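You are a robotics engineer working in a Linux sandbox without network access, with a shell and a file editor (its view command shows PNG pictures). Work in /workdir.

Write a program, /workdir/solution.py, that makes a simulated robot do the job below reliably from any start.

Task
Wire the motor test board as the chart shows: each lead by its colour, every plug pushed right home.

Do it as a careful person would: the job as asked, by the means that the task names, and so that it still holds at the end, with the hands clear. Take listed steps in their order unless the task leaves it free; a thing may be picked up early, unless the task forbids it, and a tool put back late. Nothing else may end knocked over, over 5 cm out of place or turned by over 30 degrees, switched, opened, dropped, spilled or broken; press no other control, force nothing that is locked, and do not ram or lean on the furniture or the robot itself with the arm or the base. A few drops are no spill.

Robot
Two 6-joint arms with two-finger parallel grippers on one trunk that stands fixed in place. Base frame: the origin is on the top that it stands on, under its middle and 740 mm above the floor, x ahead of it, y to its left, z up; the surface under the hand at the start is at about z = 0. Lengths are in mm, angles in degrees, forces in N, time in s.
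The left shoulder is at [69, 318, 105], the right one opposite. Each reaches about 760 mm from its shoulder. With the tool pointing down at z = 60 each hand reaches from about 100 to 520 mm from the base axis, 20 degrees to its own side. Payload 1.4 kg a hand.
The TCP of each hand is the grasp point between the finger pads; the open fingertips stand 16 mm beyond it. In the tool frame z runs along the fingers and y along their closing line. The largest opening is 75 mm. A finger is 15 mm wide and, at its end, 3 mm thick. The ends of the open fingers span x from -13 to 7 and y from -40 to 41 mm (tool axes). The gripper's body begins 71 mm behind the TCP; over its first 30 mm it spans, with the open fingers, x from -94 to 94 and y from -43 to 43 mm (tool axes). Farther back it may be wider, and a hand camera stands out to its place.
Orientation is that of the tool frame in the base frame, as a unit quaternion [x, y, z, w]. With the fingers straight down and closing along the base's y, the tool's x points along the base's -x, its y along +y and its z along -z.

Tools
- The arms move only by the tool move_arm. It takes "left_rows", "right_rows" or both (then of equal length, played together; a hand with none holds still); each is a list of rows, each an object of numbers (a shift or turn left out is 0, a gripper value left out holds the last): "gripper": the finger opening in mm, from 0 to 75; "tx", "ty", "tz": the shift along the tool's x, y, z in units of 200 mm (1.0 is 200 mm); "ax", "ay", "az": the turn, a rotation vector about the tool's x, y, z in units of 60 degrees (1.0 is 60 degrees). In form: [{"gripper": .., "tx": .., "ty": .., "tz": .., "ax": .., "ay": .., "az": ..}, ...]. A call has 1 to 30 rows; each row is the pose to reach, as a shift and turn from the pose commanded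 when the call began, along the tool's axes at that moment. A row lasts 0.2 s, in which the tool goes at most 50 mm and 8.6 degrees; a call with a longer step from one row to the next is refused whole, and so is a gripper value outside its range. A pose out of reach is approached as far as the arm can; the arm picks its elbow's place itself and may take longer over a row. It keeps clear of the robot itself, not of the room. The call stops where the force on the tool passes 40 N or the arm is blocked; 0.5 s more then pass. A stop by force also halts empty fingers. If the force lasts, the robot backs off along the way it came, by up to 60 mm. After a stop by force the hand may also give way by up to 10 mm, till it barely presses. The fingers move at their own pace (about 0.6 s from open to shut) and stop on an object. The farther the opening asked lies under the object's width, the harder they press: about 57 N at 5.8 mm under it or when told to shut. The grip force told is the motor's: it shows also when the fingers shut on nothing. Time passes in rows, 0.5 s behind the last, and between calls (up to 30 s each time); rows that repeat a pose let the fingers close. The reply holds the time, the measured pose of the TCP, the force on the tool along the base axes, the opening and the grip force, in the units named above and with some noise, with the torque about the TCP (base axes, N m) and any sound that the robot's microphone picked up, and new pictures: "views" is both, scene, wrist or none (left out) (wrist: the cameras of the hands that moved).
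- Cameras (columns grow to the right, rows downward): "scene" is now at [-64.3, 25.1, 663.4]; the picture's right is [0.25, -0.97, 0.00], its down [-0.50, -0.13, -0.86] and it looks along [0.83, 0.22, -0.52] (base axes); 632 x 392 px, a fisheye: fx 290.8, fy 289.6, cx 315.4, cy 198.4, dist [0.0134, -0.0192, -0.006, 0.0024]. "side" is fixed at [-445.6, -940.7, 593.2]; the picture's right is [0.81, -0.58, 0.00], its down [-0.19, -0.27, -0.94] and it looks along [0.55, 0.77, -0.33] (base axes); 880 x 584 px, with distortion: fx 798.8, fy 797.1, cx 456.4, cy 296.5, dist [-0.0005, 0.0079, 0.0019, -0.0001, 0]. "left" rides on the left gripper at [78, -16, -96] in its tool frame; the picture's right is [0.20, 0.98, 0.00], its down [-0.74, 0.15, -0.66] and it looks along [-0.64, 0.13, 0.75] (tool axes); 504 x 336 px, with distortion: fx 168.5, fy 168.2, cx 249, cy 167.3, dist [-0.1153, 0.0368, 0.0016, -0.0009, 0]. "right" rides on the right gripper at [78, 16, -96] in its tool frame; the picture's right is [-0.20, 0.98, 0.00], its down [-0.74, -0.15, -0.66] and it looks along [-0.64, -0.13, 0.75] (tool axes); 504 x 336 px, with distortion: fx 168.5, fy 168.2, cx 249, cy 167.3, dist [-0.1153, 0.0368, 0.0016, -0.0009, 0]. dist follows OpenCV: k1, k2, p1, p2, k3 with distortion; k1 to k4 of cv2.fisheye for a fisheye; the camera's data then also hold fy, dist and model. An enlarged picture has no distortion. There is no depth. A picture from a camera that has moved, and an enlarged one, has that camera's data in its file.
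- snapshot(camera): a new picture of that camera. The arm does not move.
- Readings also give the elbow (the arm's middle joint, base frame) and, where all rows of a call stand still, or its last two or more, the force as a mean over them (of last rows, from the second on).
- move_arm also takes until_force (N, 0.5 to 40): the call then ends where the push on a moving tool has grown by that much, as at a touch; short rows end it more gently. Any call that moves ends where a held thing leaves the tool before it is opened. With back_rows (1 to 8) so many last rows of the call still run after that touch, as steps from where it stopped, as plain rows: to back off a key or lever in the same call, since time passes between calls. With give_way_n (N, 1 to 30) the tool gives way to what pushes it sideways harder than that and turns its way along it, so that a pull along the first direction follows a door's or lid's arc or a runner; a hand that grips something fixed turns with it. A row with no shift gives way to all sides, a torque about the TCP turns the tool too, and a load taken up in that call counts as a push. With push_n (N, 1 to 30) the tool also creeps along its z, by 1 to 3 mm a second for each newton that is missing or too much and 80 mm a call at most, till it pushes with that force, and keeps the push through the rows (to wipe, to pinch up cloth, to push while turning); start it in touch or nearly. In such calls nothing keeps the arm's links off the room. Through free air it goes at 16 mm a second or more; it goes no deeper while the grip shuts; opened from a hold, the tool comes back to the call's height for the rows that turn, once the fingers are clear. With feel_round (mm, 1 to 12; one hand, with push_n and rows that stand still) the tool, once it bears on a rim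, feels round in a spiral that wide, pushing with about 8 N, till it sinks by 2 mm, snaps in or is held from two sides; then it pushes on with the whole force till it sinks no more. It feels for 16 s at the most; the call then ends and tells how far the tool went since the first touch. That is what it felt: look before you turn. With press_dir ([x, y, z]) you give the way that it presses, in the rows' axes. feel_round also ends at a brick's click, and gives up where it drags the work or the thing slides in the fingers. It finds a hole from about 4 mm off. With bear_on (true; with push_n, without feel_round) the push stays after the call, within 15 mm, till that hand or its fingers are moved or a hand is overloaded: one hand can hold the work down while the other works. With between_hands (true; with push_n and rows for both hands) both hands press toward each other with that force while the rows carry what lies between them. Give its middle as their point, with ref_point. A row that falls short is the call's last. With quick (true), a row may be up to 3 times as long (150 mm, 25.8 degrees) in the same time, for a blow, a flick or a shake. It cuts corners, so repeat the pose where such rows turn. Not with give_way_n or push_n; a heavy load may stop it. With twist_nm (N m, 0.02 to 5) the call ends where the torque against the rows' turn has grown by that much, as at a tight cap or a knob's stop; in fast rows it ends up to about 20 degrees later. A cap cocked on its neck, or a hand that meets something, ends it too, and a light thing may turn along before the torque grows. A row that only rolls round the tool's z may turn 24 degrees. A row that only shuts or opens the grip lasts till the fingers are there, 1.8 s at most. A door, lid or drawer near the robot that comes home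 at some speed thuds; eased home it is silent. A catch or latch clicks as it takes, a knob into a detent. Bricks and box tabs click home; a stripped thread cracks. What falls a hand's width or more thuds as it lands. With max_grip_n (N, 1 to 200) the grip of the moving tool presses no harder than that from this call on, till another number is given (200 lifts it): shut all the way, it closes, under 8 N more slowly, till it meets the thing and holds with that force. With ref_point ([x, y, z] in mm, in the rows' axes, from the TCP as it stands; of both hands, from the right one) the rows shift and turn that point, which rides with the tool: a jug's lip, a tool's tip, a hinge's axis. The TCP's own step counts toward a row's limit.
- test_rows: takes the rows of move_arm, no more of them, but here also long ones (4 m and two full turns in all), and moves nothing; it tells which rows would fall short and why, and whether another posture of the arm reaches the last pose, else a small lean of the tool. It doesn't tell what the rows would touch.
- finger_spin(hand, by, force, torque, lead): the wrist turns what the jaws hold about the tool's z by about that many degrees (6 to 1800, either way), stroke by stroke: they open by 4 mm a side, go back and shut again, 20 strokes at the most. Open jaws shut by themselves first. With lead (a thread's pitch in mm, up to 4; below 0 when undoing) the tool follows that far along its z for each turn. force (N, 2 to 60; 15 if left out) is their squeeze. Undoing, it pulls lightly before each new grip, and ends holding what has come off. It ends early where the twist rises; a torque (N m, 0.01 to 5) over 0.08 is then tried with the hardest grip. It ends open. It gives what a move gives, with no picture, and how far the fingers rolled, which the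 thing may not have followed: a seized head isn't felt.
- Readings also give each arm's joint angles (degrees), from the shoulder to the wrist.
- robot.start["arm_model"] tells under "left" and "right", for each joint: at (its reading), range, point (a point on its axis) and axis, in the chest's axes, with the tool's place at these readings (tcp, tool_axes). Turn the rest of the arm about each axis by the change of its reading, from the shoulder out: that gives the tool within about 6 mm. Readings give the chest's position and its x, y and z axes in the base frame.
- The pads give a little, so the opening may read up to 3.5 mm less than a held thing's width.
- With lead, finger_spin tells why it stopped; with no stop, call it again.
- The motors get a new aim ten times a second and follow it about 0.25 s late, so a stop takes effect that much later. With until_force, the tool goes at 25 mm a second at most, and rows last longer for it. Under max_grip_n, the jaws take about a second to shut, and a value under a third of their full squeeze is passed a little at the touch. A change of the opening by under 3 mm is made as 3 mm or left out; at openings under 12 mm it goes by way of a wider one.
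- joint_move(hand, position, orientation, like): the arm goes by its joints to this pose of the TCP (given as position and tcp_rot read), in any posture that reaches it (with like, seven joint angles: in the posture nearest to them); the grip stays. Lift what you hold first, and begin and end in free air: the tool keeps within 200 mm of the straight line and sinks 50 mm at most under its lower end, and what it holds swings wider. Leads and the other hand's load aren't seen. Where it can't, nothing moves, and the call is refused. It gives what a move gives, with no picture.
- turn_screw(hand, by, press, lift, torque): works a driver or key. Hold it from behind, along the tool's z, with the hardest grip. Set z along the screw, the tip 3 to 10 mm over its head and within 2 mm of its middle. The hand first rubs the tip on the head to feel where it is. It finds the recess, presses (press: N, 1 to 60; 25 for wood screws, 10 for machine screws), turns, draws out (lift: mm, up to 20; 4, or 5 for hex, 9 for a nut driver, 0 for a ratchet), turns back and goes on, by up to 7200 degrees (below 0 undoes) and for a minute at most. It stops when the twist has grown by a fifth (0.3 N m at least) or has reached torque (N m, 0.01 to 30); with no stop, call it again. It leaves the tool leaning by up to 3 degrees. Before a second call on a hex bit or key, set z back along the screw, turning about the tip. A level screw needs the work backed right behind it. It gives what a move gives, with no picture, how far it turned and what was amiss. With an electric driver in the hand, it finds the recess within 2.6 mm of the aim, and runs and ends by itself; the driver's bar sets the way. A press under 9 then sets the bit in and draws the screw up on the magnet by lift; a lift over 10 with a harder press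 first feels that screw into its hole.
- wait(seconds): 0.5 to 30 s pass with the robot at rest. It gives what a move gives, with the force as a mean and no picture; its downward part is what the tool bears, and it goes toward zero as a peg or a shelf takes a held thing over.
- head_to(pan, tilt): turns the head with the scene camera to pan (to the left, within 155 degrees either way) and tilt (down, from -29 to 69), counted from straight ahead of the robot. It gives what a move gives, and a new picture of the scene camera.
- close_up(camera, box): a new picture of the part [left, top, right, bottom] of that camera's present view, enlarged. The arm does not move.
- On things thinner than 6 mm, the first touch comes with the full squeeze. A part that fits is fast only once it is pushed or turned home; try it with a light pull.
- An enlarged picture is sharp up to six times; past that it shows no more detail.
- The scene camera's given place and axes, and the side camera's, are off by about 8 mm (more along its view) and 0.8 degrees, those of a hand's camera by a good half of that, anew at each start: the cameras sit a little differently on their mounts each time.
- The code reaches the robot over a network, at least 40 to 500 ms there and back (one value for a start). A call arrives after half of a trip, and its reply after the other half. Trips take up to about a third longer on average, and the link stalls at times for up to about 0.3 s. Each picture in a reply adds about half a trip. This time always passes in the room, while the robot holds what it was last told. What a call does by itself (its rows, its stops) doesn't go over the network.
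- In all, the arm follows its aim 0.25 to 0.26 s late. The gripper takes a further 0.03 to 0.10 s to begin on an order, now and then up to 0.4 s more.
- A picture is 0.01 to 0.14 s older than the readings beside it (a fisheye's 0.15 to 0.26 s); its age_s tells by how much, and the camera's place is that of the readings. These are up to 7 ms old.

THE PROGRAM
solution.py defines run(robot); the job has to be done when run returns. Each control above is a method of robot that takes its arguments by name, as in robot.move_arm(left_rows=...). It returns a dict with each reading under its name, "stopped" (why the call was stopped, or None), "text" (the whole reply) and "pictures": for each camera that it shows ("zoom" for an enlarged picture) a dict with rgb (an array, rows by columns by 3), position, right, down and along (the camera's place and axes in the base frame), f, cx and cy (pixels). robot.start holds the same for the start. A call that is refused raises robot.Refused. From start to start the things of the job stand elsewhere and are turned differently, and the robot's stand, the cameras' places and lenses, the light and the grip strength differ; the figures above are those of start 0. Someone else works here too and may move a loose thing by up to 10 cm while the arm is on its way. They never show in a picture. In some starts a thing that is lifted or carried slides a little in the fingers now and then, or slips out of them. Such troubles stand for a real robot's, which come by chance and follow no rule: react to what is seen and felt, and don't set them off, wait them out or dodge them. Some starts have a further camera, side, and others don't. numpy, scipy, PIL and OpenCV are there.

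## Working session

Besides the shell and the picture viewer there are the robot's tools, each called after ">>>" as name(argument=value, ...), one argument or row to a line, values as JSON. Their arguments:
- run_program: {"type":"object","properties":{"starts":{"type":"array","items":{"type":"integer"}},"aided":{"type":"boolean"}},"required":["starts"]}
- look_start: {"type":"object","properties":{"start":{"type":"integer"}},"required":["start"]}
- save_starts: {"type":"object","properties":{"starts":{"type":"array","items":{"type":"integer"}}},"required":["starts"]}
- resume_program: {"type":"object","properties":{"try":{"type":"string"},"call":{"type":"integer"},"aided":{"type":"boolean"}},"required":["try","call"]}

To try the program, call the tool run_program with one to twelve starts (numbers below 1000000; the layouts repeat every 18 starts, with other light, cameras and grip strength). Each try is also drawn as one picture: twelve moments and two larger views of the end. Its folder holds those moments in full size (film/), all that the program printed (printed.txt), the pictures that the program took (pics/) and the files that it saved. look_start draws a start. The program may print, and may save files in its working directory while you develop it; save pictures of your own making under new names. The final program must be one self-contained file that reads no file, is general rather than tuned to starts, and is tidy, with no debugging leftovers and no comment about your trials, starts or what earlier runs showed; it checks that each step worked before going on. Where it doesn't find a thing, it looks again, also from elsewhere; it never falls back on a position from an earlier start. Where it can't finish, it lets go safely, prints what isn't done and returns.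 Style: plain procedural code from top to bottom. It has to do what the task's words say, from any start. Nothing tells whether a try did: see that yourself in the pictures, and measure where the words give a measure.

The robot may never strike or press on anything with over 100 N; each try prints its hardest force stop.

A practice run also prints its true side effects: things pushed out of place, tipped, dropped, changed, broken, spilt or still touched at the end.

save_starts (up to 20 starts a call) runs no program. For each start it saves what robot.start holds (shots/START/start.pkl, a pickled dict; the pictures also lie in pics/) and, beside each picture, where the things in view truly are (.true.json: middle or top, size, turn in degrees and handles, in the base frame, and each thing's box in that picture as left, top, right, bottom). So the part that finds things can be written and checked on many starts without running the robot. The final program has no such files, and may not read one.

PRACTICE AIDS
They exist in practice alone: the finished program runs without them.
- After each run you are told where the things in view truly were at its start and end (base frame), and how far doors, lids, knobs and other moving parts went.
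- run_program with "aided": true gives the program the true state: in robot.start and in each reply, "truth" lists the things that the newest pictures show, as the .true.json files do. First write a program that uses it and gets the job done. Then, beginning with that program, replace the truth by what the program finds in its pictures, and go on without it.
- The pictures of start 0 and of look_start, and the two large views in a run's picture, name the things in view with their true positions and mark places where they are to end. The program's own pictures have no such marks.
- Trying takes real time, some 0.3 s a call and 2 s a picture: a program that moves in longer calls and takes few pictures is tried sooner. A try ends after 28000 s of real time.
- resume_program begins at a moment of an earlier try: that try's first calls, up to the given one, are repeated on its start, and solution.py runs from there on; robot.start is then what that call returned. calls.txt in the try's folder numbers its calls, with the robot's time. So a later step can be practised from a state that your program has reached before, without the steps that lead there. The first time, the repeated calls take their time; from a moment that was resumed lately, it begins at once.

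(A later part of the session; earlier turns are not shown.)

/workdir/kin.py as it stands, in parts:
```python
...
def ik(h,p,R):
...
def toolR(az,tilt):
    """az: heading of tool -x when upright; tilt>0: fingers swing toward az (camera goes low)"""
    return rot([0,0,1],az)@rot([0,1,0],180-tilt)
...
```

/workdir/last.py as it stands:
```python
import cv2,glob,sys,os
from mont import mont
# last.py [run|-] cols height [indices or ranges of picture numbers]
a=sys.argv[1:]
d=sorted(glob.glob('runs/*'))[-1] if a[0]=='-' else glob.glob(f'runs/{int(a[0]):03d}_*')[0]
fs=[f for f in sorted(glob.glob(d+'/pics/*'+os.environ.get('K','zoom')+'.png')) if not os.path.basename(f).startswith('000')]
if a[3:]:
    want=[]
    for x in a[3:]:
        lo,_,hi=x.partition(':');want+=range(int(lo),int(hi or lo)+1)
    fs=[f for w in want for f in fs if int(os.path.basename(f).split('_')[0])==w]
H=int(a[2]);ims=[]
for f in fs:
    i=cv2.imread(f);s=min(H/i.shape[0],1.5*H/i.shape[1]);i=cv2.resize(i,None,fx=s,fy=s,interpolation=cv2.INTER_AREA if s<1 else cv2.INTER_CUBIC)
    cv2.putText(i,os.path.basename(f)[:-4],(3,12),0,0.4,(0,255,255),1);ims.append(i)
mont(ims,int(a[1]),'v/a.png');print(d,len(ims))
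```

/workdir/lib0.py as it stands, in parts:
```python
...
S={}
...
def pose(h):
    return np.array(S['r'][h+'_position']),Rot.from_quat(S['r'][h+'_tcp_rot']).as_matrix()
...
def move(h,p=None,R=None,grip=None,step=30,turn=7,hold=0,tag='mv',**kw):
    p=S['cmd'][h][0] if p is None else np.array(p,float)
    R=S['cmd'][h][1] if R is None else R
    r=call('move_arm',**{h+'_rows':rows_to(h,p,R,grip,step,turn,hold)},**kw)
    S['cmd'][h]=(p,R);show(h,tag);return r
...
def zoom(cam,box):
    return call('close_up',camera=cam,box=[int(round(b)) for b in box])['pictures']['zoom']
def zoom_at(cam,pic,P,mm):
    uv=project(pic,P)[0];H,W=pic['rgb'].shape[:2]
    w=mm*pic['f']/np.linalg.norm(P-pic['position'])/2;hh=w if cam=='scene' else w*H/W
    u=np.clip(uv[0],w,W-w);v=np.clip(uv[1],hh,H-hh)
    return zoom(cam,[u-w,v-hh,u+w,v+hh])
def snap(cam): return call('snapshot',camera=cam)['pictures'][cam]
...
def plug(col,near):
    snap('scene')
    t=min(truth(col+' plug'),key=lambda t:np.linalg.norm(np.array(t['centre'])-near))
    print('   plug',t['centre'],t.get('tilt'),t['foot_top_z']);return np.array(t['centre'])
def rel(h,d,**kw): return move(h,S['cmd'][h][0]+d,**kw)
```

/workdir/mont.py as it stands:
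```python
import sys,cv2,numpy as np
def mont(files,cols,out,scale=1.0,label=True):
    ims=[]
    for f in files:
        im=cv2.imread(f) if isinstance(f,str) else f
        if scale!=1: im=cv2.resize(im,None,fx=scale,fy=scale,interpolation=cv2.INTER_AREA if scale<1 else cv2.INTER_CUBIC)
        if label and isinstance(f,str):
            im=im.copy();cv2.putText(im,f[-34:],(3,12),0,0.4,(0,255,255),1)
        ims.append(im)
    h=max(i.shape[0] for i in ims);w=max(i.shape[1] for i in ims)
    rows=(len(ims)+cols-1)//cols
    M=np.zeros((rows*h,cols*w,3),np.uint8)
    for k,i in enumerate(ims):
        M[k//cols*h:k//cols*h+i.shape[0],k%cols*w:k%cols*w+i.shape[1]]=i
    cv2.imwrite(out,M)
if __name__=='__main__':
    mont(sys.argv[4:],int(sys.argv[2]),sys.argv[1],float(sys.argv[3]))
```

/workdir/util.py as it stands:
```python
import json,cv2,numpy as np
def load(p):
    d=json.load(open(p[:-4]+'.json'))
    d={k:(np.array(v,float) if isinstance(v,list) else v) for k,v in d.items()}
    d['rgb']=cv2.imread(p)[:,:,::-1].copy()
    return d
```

>>> resume_program(
  try="010_start0",
  call=52,
  aided=true,
)

```text
start 0: the program ran to its end; ended at 53 s after 18 calls; force stops 0; side effects: patch green a is still touched; patch green is still touched; picture: runs/012_start0/film.png
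truly, at the start (base frame, mm): red lead middle [134.0, 759.0, 3.0]; red plug middle [107.0, 679.0, 6.0], turned -5.0 degrees; red plug middle [149.0, 676.0, 6.0], turned 176.0 degrees; black lead middle [316.0, 774.0, 3.0]; black plug middle [285.0, 695.0, 6.0], turned -7.0 degrees; black plug middle [327.0, 690.0, 6.0], turned 174.0 degrees; blue lead middle [493.0, 672.0, 3.0]; blue plug middle [467.0, 592.0, 6.0], turned -4.0 degrees; blue plug middle [509.0, 589.0, 6.0], turned 177.0 degrees; yellow lead middle [424.0, 684.0, 3.0]; yellow plug middle [394.0, 605.0, 6.0], turned -8.0 degrees; yellow plug middle [435.0, 600.0, 6.0], turned 174.0 degrees; green lead middle [449.0, -236.0, 3.0]; green plug middle [414.0, -159.0, 6.0], turned -170.0 degrees; green plug middle [455.0, -152.0, 6.0], turned 10.0 degrees; white lead middle [531.0, -347.0, 3.0]
truly, at the end (base frame, mm): red lead middle [134.0, 759.0, 3.0]; red plug middle [107.0, 679.0, 6.0], turned -5.0 degrees; red plug middle [149.0, 676.0, 6.0], turned 176.0 degrees; black lead middle [316.0, 774.0, 3.0]; black plug middle [285.0, 695.0, 6.0], turned -7.0 degrees; black plug middle [327.0, 690.0, 6.0], turned 174.0 degrees; blue lead middle [493.0, 672.0, 3.0]; blue plug middle [467.0, 592.0, 6.0], turned -4.0 degrees; blue plug middle [509.0, 589.0, 6.0], turned 177.0 degrees; yellow lead middle [424.0, 684.0, 3.0]; yellow plug middle [394.0, 605.0, 6.0], turned -8.0 degrees; yellow plug middle [435.0, 600.0, 6.0], turned 174.0 degrees; green lead middle [327.0, 75.0, 49.0]; green plug middle [254.0, 102.0, 64.0], turned 44.0 degrees; green plug middle [438.0, 12.0, 7.0], turned 65.0 degrees; white lead middle [531.0, -347.0, 3.0]
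mv 2 t43.0 rt2.5 right [266.   83.1  61.7] off [18.  -1.9 -4.6] [ 0.3 -3.5 -1. ] F [4.4, 2.8, 1.2] op 10.8 4.7 None
   plug [276.0, 82.0, 43.0] 27 [20.0, 67.0]
mv 4 t44.2 rt1.6 right [262.   84.   61.5] off [18.  -1.  -5.8] [ 0.3 -3.4 -1. ] F [5.9, 5.5, 1.1] op 10.8 4.3 None
   plug [274.0, 83.0, 43.0] 20 [19.0, 66.0]
mv 6 t45.4 rt2.0 right [257.1  84.4  61.7] off [16.1 -0.6 -6.6] [ 0.3 -3.2 -0.8] F [4.9, 6.4, 1.2] op 10.8 3.6 None
   plug [271.0, 84.0, 43.0] 12 [19.0, 66.0]
mv 8 t46.3 rt1.6 right [253.5  85.   62.6] off [14.5  0.  -5.7] [ 0.3 -3.2 -0.7] F [5.2, 5.4, 1.8] op 10.8 3.4 None
   plug [269.0, 84.0, 43.0] 5 [21.0, 66.0]
mv 10 t47.8 rt2.2 right [252.5  84.7  62.6] off [13.5 -0.3 -5.7] [ 0.4 -3.1 -0.6] F [6.1, 6.6, 1.2] op 9.4 56.9 None
mv 11 t48.6 rt1.3 right [256.1  82.3  65.8] off [ 0.1 -2.7 -2.5] [ 0.5 -1.8 -0.2] F [-6.8, -10.1, -2.7] op 9.4 57.2 None
   plug [269.0, 83.0, 47.0] 5 [24.0, 70.0]
mv 13 t49.5 rt1.3 right [255.4  80.3  84.6] off [-0.6 -4.7 -4.7] [ 0.  -1.3 -0.3] F [-3.6, -6.0, -4.1] op 9.4 57.2 None
   plug [268.0, 81.0, 66.0] 6 [43.0, 89.0]
mv 15 t52.3 rt3.8 right [247.5  88.6  83.4] off [ 1.9 -6.1  2.1] [ 0.1 -0.9 -0.9] F [0.1, -0.6, 2.0] op 9.4 57.3 None
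   plug [254.0, 102.0, 64.0] 7 [41.0, 87.0]
[245.63414637982095, 94.72473699630154, 81.29240220697116]
```

```bash
cd /workdir; python3 last.py - 3 332; tail -1 runs/012*/calls.txt
```

```text
runs/012_start0 3
70 52.7 s close_up
```

View /workdir/v/a.png

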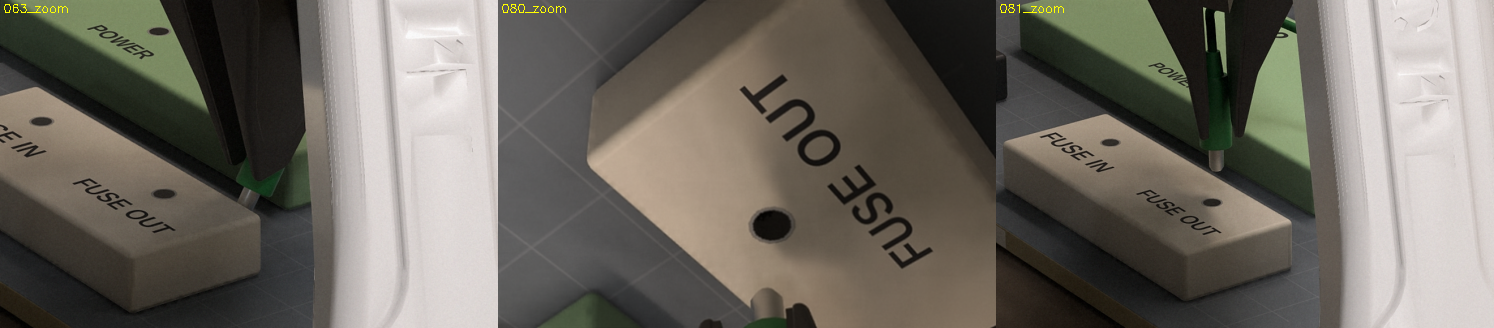

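```bash
cd /workdir; cat > t.py <<'E'
from util import *
from mont import mont
ims=[]
for f,c,az in (('008_start0/pics/016',(455,-152),100),('008_start0/pics/013',(455,-152),100),('002_start0/pics/006',(107,679),-95),('002_start0/pics/007',(414,-159),100),('004_start0/pics/010',(455,-152),100)):
    p=load(f'runs/{f}_zoom.png');A=np.array([p['right'],p['down'],p['along']])
    e=np.array([np.cos(np.radians(az)),np.sin(np.radians(az)),0]);C=np.r_[c,6]
    n=np.cross(e,C-p['position']);n/=np.linalg.norm(n)
    gy,gx=np.mgrid[-18:18:1/6,-55:45:1/6]
    P=C+gx[...,None]*e+gy[...,None]*n
    c=(P-p['position'])@A.T
    im=cv2.remap(p['rgb'][:,:,::-1].copy(),(c[...,0]/c[...,2]*p['f']+p['cx']).astype('f'),(c[...,1]/c[...,2]*p['f']+p['cy']).astype('f'),cv2.INTER_CUBIC)
    im=(255*(im/255.)**.7).astype(np.uint8)
    for k in range(-50,41,5): cv2.line(im,((k+55)*6,0),((k+55)*6,8 if k%10 else 16),(0,255,255))
    ims.append(im)
mont(ims,2,'v/a.png')
E
python3 t.py
```

```text
(no output)
```

View /workdir/v/a.png

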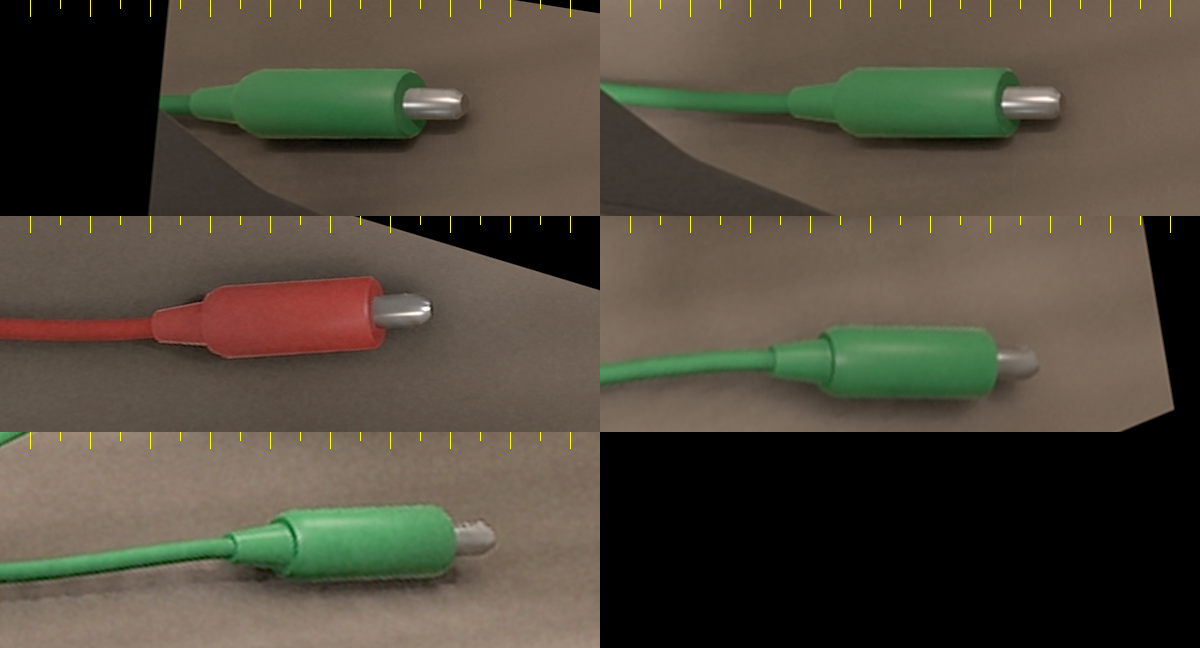

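```bash
cd /workdir
cat > e4.py <<'E'
def main(robot):
    h='right';G=np.array([-5,0,19]);R=toolR(64,12);p=np.array([245.63414637982095, 94.72473699630154, 81.29240220697116]);S['cmd'][h]=(p,R)
    side=snap('side')
    def look(z=True):
        c=plug('green',pose(h)[0])
        if z: zoom(h,[207,110,291,166])
        return c
    R2=toolR(64,18.5);move(h,p+R@G-R2@G+[-5,-5,-3],R2)
    for k in range(3):
        c=look(0);rel(h,(np.array([248.7,96.5,57])-c)*[1,1,.7])
    look()
    for k in range(9):
        r=rel(h,np.array([0,0,-4]));print(r['right_joint angles'],ik(h,*S['cmd'][h])-np.delete(r['right_joint angles'],2),{k:v for k,v in r.items() if 'sound' in k or 'hear' in k})
        if k in(1,3,8): look()
    zoom_at('side',side,np.array([255,95,45]),180)
    for k in range(8):
        r=rel(h,np.array([0,0,8]))
    look()
E
cat kin.py lib0.py e4.py > solution.py
```

```text
(no output)
```

>>> resume_program(
  try="012_start0",
  call=70,
  aided=true,
)

```text
start 0: the program ran to its end; ended at 72 s after 36 calls; force stops 0; side effects: patch green a is still touched; patch green is still touched; picture: runs/013_start0/film.png
truly, at the start (base frame, mm): red lead middle [134.0, 759.0, 3.0]; red plug middle [107.0, 679.0, 6.0], turned -5.0 degrees; red plug middle [149.0, 676.0, 6.0], turned 176.0 degrees; black lead middle [316.0, 774.0, 3.0]; black plug middle [285.0, 695.0, 6.0], turned -7.0 degrees; black plug middle [327.0, 690.0, 6.0], turned 174.0 degrees; blue lead middle [493.0, 672.0, 3.0]; blue plug middle [467.0, 592.0, 6.0], turned -4.0 degrees; blue plug middle [509.0, 589.0, 6.0], turned 177.0 degrees; yellow lead middle [424.0, 684.0, 3.0]; yellow plug middle [394.0, 605.0, 6.0], turned -8.0 degrees; yellow plug middle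 [435.0, 600.0, 6.0], turned 174.0 degrees; green lead middle [449.0, -236.0, 3.0]; green plug middle [414.0, -159.0, 6.0], turned -170.0 degrees; green plug middle [455.0, -152.0, 6.0], turned 10.0 degrees; white lead middle [531.0, -347.0, 3.0]
truly, at the end (base frame, mm): red lead middle [134.0, 759.0, 3.0]; red plug middle [107.0, 679.0, 6.0], turned -5.0 degrees; red plug middle [149.0, 676.0, 6.0], turned 176.0 degrees; black lead middle [316.0, 774.0, 3.0]; black plug middle [285.0, 695.0, 6.0], turned -7.0 degrees; black plug middle [327.0, 690.0, 6.0], turned 174.0 degrees; blue lead middle [493.0, 672.0, 3.0]; blue plug middle [467.0, 592.0, 6.0], turned -4.0 degrees; blue plug middle [509.0, 589.0, 6.0], turned 177.0 degrees; yellow lead middle [424.0, 684.0, 3.0]; yellow plug middle [394.0, 605.0, 6.0], turned -8.0 degrees; yellow plug middle [435.0, 600.0, 6.0], turned 174.0 degrees; green lead middle [313.0, 71.0, 66.0]; green plug middle [247.0, 95.0, 88.0], turned 45.0 degrees; green plug middle [418.0, 12.0, 9.0], turned 66.0 degrees; white lead middle [531.0, -347.0, 3.0]
.1 -0.8 -0.4] {}
   plug [248.0, 97.0, 53.0] 1 [31.0, 76.0]
mv 15 t59.7 rt1.3 right [241.5  82.3  69.9] off [-0.4 -4.2 -2.3] [-0.5 -0.5 -0.5] F [2.4, 4.9, 2.8] op 9.4 57.1 None
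[64.9, 26.8, 0.0, 83.5, 51.5, 91.1, 1.1] [-0.1  0.6 -1.4  0.5 -0.8 -0.3] {}
mv 16 t60.5 rt1.4 right [241.5  82.4  68.5] off [-0.4 -4.1  0.3] [-0.5 -0.5 -0.5] F [4.3, 7.1, 5.7] op 9.4 56.7 None
[64.9, 26.8, 0.0, 83.9, 51.0, 91.1, 1.2] [-0.1  0.7 -1.1  0.1 -0.8 -0.4] {}
   plug [248.0, 96.0, 51.0] 2 [28.0, 73.0]
mv 19 t61.6 rt1.3 right [241.5  82.4  66.9] off [-0.4 -4.1  2.7] [-0.4 -0.6 -0.5] F [3.9, 6.2, 6.7] op 9.4 57.0 None
[64.9, 26.7, 0.0, 84.3, 50.5, 91.1, 1.2] [-0.1  1.  -0.7 -0.2 -0.8 -0.4] {}
mv 20 t62.4 rt1.3 right [240.9  82.1  66.2] off [-1.  -4.4  6. ] [ 0.1 -0.8 -0.5] F [2.8, 6.1, 7.6] op 9.4 57.1 None
[65.0, 26.3, 0.0, 85.2, 49.6, 91.1, 1.2] [-0.2  1.5 -0.9 -0.2 -0.8 -0.4] {}
mv 21 t63.2 rt1.3 right [240.8  82.2  65.8] off [-1.1 -4.3  9.6] [ 0.1 -0.8 -0.5] F [3.0, 5.3, 9.5] op 9.4 57.0 None
[65.0, 26.2, 0.0, 85.5, 49.3, 91.1, 1.2] [-0.2  1.7 -0.5 -0.7 -0.8 -0.4] {}
mv 22 t64.0 rt1.2 right [240.9  82.1  65.3] off [-1.  -4.4 13.1] [ 0.2 -0.9 -0.6] F [2.4, 4.2, 9.9] op 9.4 57.0 None
[65.0, 26.1, 0.0, 85.8, 49.0, 91.1, 1.2] [-0.2  2.  -0.1 -1.3 -0.8 -0.4] {}
mv 23 t64.8 rt1.3 right [240.9  81.8  64.7] off [-1.  -4.7 16.5] [ 0.7 -1.  -0.6] F [0.6, 3.4, 10.6] op 9.4 56.7 None
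[65.0, 25.6, 0.0, 86.6, 48.2, 91.1, 1.2] [-0.2  2.6 -0.2 -1.3 -0.8 -0.4] {}
   plug [248.0, 96.0, 48.0] 1 [26.0, 71.0]
mv 27 t66.1 rt1.6 right [240.8  81.8  65.2] off [-1.1 -4.7  9. ] [ 0.7 -1.  -0.6] F [2.8, 4.4, 5.8] op 9.4 56.9 None
mv 28 t66.9 rt1.2 right [241.2  81.7  65.6] off [-0.7 -4.8  1.4] [ 0.7 -1.  -0.6] F [-2.8, -8.3, -2.7] op 9.4 57.4 None
mv 29 t67.7 rt1.3 right [241.8  81.7  70.1] off [-0.1 -4.8 -2.1] [ 0.5 -0.8 -0.5] F [-4.7, -10.1, -4.4] op 9.4 56.7 None
mv 30 t68.5 rt1.2 right [240.6  80.3  75.4] off [-1.3 -6.2 -4.8] [-0.  -0.8 -0.5] F [-0.2, -4.4, -2.3] op 9.4 57.3 None
mv 31 t69.4 rt1.3 right [240.9  81.1  83.5] off [-1.  -5.4 -4.7] [-0.  -0.8 -0.5] F [-4.3, -7.7, -3.3] op 9.4 57.6 None
mv 32 t70.2 rt1.3 right [240.7  80.1  90.8] off [-1.2 -6.4 -5.4] [-0.2 -0.6 -0.5] F [-3.0, -5.6, -3.5] op 9.4 56.9 None
mv 33 t71.0 rt1.6 right [240.6  79.7  97.1] off [-1.3 -6.8 -7.1] [-0.4 -0.6 -0.5] F [-3.0, -6.8, -5.1] op 9.4 57.0 None
mv 34 t71.8 rt1.1 right [241.   80.4 105.3] off [-0.9 -6.1 -6.9] [-0.2 -0.6 -0.5] F [-2.3, -5.8, -3.3] op 9.4 57.4 None
   plug [247.0, 95.0, 88.0] 2 [65.0, 110.0]
```

```bash
cd /workdir; python3 last.py - 4 250; head -22 runs/013*/printed.txt
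```

```text
runs/013_start0 7
mv 2 t53.7 rt1.4 right [241.9  85.5  71.7] off [ 2.1 -2.5 -5.5] [-0.7 -0.2 -0.6] F [4.1, 8.2, 3.2] op 9.4 57.3 None
   plug [248.0, 99.0, 53.0] 2 [31.0, 76.0]
mv 4 t54.7 rt1.4 right [241.1  81.6  72.4] off [ 0.6 -3.9 -7.6] [-0.8 -0.3 -0.6] F [5.2, 9.7, 0.7] op 9.4 57.3 None
   plug [248.0, 96.0, 54.0] 2 [31.0, 76.0]
mv 6 t55.7 rt1.3 right [241.1  81.6  72.2] off [-0.1 -4.4 -9.9] [-0.8 -0.3 -0.6] F [0.4, 1.9, -1.6] op 9.4 57.2 None
   plug [248.0, 96.0, 54.0] 2 [31.0, 77.0]
mv 8 t56.6 rt1.2 right [241.2  80.9  72.3] off [ -0.7  -5.6 -11.9] [-1.  -0.3 -0.6] F [-0.1, -1.2, -2.6] op 9.4 57.0 None
   plug [247.0, 95.0, 54.0] 2 [32.0, 77.0]
mv 11 t57.7 rt1.3 right [241.3  81.   72.4] off [-0.6 -5.5 -7.8] [-0.9 -0.3 -0.6] F [2.0, 4.2, 0.6] op 9.4 56.8 None
[64.8, 26.9, 0.0, 82.7, 52.6, 91.0, 1.2] [ 0.   0.4 -2.2  1.1 -0.7 -0.4] {}
mv 12 t58.6 rt1.3 right [241.8  82.6  71.1] off [-0.1 -3.9 -5.1] [-0.5 -0.4 -0.7] F [1.7, 4.0, 1.3] op 9.4 56.5 None
[64.9, 26.9, 0.0, 83.0, 51.8, 91.1, 1.2] [-0.1  0.5 -1.7  1.1 -0.8 -0.4] {}
   plug [248.0, 97.0, 53.0] 1 [31.0, 76.0]
mv 15 t59.7 rt1.3 right [241.5  82.3  69.9] off [-0.4 -4.2 -2.3] [-0.5 -0.5 -0.5] F [2.4, 4.9, 2.8] op 9.4 57.1 None
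[64.9, 26.8, 0.0, 83.5, 51.5, 91.1, 1.1] [-0.1  0.6 -1.4  0.5 -0.8 -0.3] {}
mv 16 t60.5 rt1.4 right [241.5  82.4  68.5] off [-0.4 -4.1  0.3] [-0.5 -0.5 -0.5] F [4.3, 7.1, 5.7] op 9.4 56.7 None
[64.9, 26.8, 0.0, 83.9, 51.0, 91.1, 1.2] [-0.1  0.7 -1.1  0.1 -0.8 -0.4] {}
   plug [248.0, 96.0, 51.0] 2 [28.0, 73.0]
mv 19 t61.6 rt1.3 right [241.5  82.4  66.9] off [-0.4 -4.1  2.7] [-0.4 -0.6 -0.5] F [3.9, 6.2, 6.7] op 9.4 57.0 None
[64.9, 26.7, 0.0, 84.3, 50.5, 91.1, 1.2] [-0.1  1.  -0.7 -0.2 -0.8 -0.4] {}
mv 20 t62.4 rt1.3 right [240.9  82.1  66.2] off [-1.  -4.4  6. ] [ 0.1 -0.8 -0.5] F [2.8, 6.1, 7.6] op 9.4 57.1 None
[65.0, 26.3, 0.0, 85.2, 49.6, 91.1, 1.2] [-0.2  1.5 -0.9 -0.2 -0.8 -0.4] {}
```

View /workdir/v/a.png

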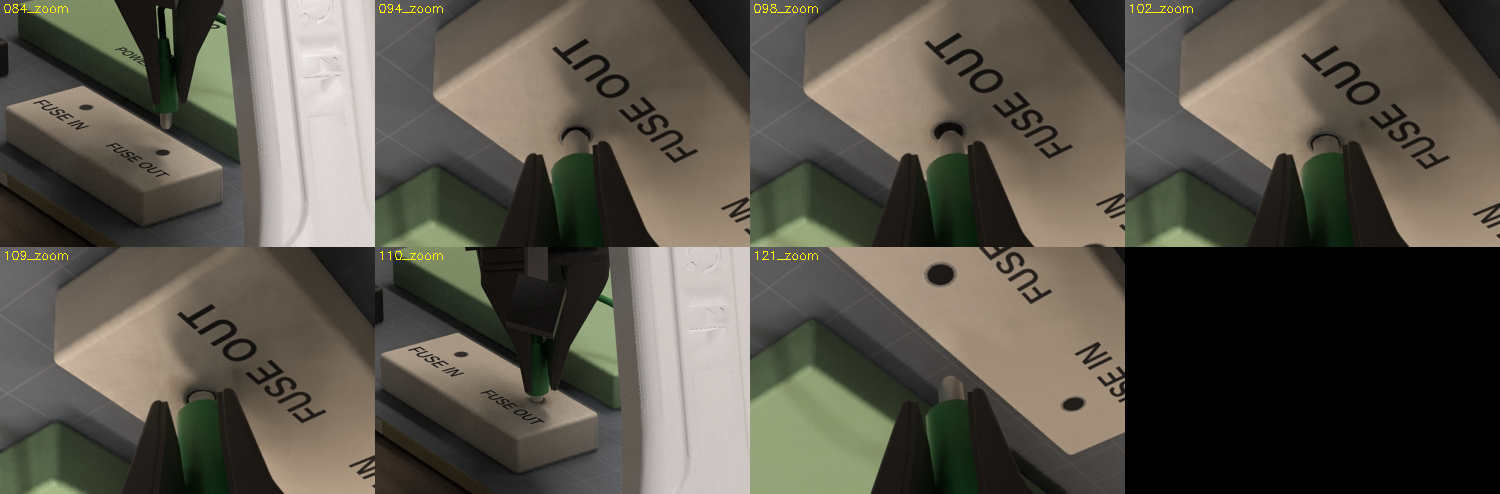

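```bash
cd /workdir && ls && cat kin.py lib0.py e4.py && cat util.py last.py
```

```text
ba.pkl
ba.py
e1.py
e2.py
e3.py
e4.py
kin.py
last.py
lib0.py
mont.py
pics
runs
shots
solution.py
start0
t.py
util.py
v
import numpy as np, cv2
from scipy.spatial.transform import Rotation as Rot
BASE={'left':np.array([60.,300,105]),'right':np.array([60.,-300,105])}
SIGN={'left':-1,'right':1}
L1,L2,L3,BEND=264.,252.25,74.,13.76
TCP=np.array([44.,0,166.3])
LO=np.array([-148,-88,2,-88,2,-118.]);HI=np.array([173,118,175,88,178,118.])
def unit(v): return np.asarray(v,float)/np.linalg.norm(v)
def rot(ax,deg): return Rot.from_rotvec(unit(ax)*np.radians(deg)).as_matrix()
def fk(h,q,pts=False):
    s=SIGN[h]
    R1=rot([0,0,1],s*q[0]); p=[BASE[h]+R1@[20,0,0]]
    for L,a in((L1,q[1]),(L2,q[1]+q[2]-BEND),(L3,q[1]+q[2]+q[3])):
        p.append(p[-1]+R1@[L*np.sin(np.radians(a)),0,L*np.cos(np.radians(a))])
    R=R1@rot([0,1,0],a)@rot([1,0,0],s*(q[4]-90))@rot([0,0,1],s*q[5])
    return (p[-1]+R@TCP,R,p) if pts else (p[-1]+R@TCP,R)
def ik(h,p,R):
    s=SIGN[h]
    W=p-R@TCP-BASE[h]
    az=np.arctan2(W[1],W[0]);c,sn=np.cos(az),np.sin(az)
    M=np.array([[c,sn,0],[-sn,c,0],[0,0,1]])@R
    pitch=np.arctan2(M[0,2],M[2,2])%(2*np.pi)
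    q5=np.arcsin(np.clip(-M[1,2],-1,1));q6=np.arctan2(M[1,0],M[1,1])
    r=np.hypot(W[0],W[1])-20-L3*np.sin(pitch);z=W[2]-L3*np.cos(pitch)
    cs=(r*r+z*z-L1*L1-L2*L2)/(2*L1*L2)
    if abs(cs)>1: return None
    e=np.arccos(cs);q2=np.arctan2(r,z)-np.arctan2(L2*np.sin(e),L1+L2*np.cos(e))
    d=np.degrees
    return np.array([s*d(az),d(q2),d(e)+BEND,d(pitch-q2-e)-BEND,90+s*d(q5),s*d(q6)])
def margin(h,p,R):
    q=ik(h,p,R)
    if q is None: return -99
    return min((q-LO).min(),(HI-q).min(),(q[2]-BEND-10))
def toolR(az,tilt):
    """az: heading of tool -x when upright; tilt>0: fingers swing toward az (camera goes low)"""
    return rot([0,0,1],az)@rot([0,1,0],180-tilt)
def jac(h,q):
    p,R=fk(h,q);J=np.zeros((6,6))
    for i in range(6):
        p2,R2=fk(h,q+np.eye(6)[i]*.01)
        J[:,i]=np.r_[(p2-p)/1000,Rot.from_matrix(R2@R.T).as_rotvec()]/np.radians(.01)
    return J
import pickle,time
np.set_printoptions(precision=1,suppress=True,linewidth=200)
S={}
LOG=[]
def call(name,**kw):
    t=time.time()
    r=getattr(S['robot'],name)(**kw)
    if 'left_position' in r: S['r']=r
    if 'truth' in r and r.get('pictures'): S['truth']=r['truth']
    LOG.append((name,kw,{k:v for k,v in r.items() if k!='pictures'},time.time()-t))
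    return r
def pose(h):
    return np.array(S['r'][h+'_position']),Rot.from_quat(S['r'][h+'_tcp_rot']).as_matrix()
def init(robot):
    S['robot']=robot;S['r']=robot.start
    if 'left_position' not in robot.start: call('wait',seconds=0.5)
    S['cmd']={h:pose(h) for h in BASE}
def show(h,tag=''):
    p,R=pose(h);c,C=S['cmd'][h];r=S['r']
    print(tag,len(LOG),f"t{r['clock']} rt{LOG[-1][3]:.1f}",h,p,'off',p-c,np.degrees(Rot.from_matrix(R@C.T).as_rotvec()),'F',r[h+'_ft_force'],'op',r[h+'_opening'],r[h+'_grasp_force'],r['stopped'])
def jmove(h,p,R):
    r=call('joint_move',hand=h,position=list(map(float,p)),orientation=list(map(float,Rot.from_matrix(R).as_quat())))
    S['cmd'][h]=(np.array(p,float),R);show(h,'jm');return r
def rows_to(h,p,R,grip=None,step=30,turn=7,hold=0):
    c,C=S['cmd'][h]
    d=C.T@(np.array(p)-c);w=np.degrees(Rot.from_matrix(C.T@R).as_rotvec())
    n=int(max(1,np.ceil(np.linalg.norm(d)/step),np.ceil(np.linalg.norm(w)/turn)))
    rows=[]
    for k in list(range(1,n+1))+[n]*hold:
        row=dict(zip(['tx','ty','tz','ax','ay','az'],map(float,np.r_[d/200,w/60]*k/n)))
        if grip is not None: row['gripper']=grip
        rows.append(row)
    return rows
def move(h,p=None,R=None,grip=None,step=30,turn=7,hold=0,tag='mv',**kw):
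    p=S['cmd'][h][0] if p is None else np.array(p,float)
    R=S['cmd'][h][1] if R is None else R
    r=call('move_arm',**{h+'_rows':rows_to(h,p,R,grip,step,turn,hold)},**kw)
    S['cmd'][h]=(p,R);show(h,tag);return r
def extra(r):
    print('   >>',[l for l in r['text'].split('\n') if not l.startswith(('left_','right_','chest','head','clock'))])
def axes(pic): return np.array([pic['right'],pic['down'],pic['along']])
def project(pic,P):
    c=(np.atleast_2d(P)-pic['position'])@axes(pic).T
    K=np.array([[pic['f'],0,pic['cx']],[0,pic.get('fy',pic['f']),pic['cy']],[0,0,1]]);z=np.zeros(3)
    if pic.get('model')=='fisheye': return cv2.fisheye.projectPoints(c[None],z,z,K,np.array(pic['dist'],float))[0][0]
    return cv2.projectPoints(c,z,z,K,np.array(pic.get('dist',[0.]*5),float))[0][:,0]
def ray(pic,uv):
    return unit(pic['along']+pic['right']*(uv[0]-pic['cx'])/pic['f']+pic['down']*(uv[1]-pic['cy'])/pic['f'])
def zoom(cam,box):
    return call('close_up',camera=cam,box=[int(round(b)) for b in box])['pictures']['zoom']
def zoom_at(cam,pic,P,mm):
    uv=project(pic,P)[0];H,W=pic['rgb'].shape[:2]
    w=mm*pic['f']/np.linalg.norm(P-pic['position'])/2;hh=w if cam=='scene' else w*H/W
    u=np.clip(uv[0],w,W-w);v=np.clip(uv[1],hh,H-hh)
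    return zoom(cam,[u-w,v-hh,u+w,v+hh])
def snap(cam): return call('snapshot',camera=cam)['pictures'][cam]
def truth(name): return [t for t in S['truth'] if t['name']==name]
def run(robot):
    init(robot)
    try: main(robot)
    finally: pickle.dump(LOG,open('log.pkl','wb'))
def plug(col,near):
    snap('scene')
    t=min(truth(col+' plug'),key=lambda t:np.linalg.norm(np.array(t['centre'])-near))
    print('   plug',t['centre'],t.get('tilt'),t['foot_top_z']);return np.array(t['centre'])
def rel(h,d,**kw): return move(h,S['cmd'][h][0]+d,**kw)
def main(robot):
    h='right';G=np.array([-5,0,19]);R=toolR(64,12);p=np.array([245.63414637982095, 94.72473699630154, 81.29240220697116]);S['cmd'][h]=(p,R)
    side=snap('side')
    def look(z=True):
        c=plug('green',pose(h)[0])
        if z: zoom(h,[207,110,291,166])
        return c
    R2=toolR(64,18.5);move(h,p+R@G-R2@G+[-5,-5,-3],R2)
    for k in range(3):
        c=look(0);rel(h,(np.array([248.7,96.5,57])-c)*[1,1,.7])
    look()
    for k in range(9):
        r=rel(h,np.array([0,0,-4]));print(r['right_joint angles'],ik(h,*S['cmd'][h])-np.delete(r['right_joint angles'],2),{k:v for k,v in r.items() if 'sound' in k or 'hear' in k})
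        if k in(1,3,8): look()
    zoom_at('side',side,np.array([255,95,45]),180)
    for k in range(8):
        r=rel(h,np.array([0,0,8]))
    look()
import json,cv2,numpy as np
def load(p):
    d=json.load(open(p[:-4]+'.json'))
    d={k:(np.array(v,float) if isinstance(v,list) else v) for k,v in d.items()}
    d['rgb']=cv2.imread(p)[:,:,::-1].copy()
    return d
import cv2,glob,sys,os
from mont import mont
# last.py [run|-] cols height [indices or ranges of picture numbers]
a=sys.argv[1:]
d=sorted(glob.glob('runs/*'))[-1] if a[0]=='-' else glob.glob(f'runs/{int(a[0]):03d}_*')[0]
fs=[f for f in sorted(glob.glob(d+'/pics/*'+os.environ.get('K','zoom')+'.png')) if not os.path.basename(f).startswith('000')]
if a[3:]:
    want=[]
    for x in a[3:]:
        lo,_,hi=x.partition(':');want+=range(int(lo),int(hi or lo)+1)
    fs=[f for w in want for f in fs if int(os.path.basename(f).split('_')[0])==w]
H=int(a[2]);ims=[]
for f in fs:
    i=cv2.imread(f);s=min(H/i.shape[0],1.5*H/i.shape[1]);i=cv2.resize(i,None,fx=s,fy=s,interpolation=cv2.INTER_AREA if s<1 else cv2.INTER_CUBIC)
    cv2.putText(i,os.path.basename(f)[:-4],(3,12),0,0.4,(0,255,255),1);ims.append(i)
mont(ims,int(a[1]),'v/a.png');print(d,len(ims))
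```

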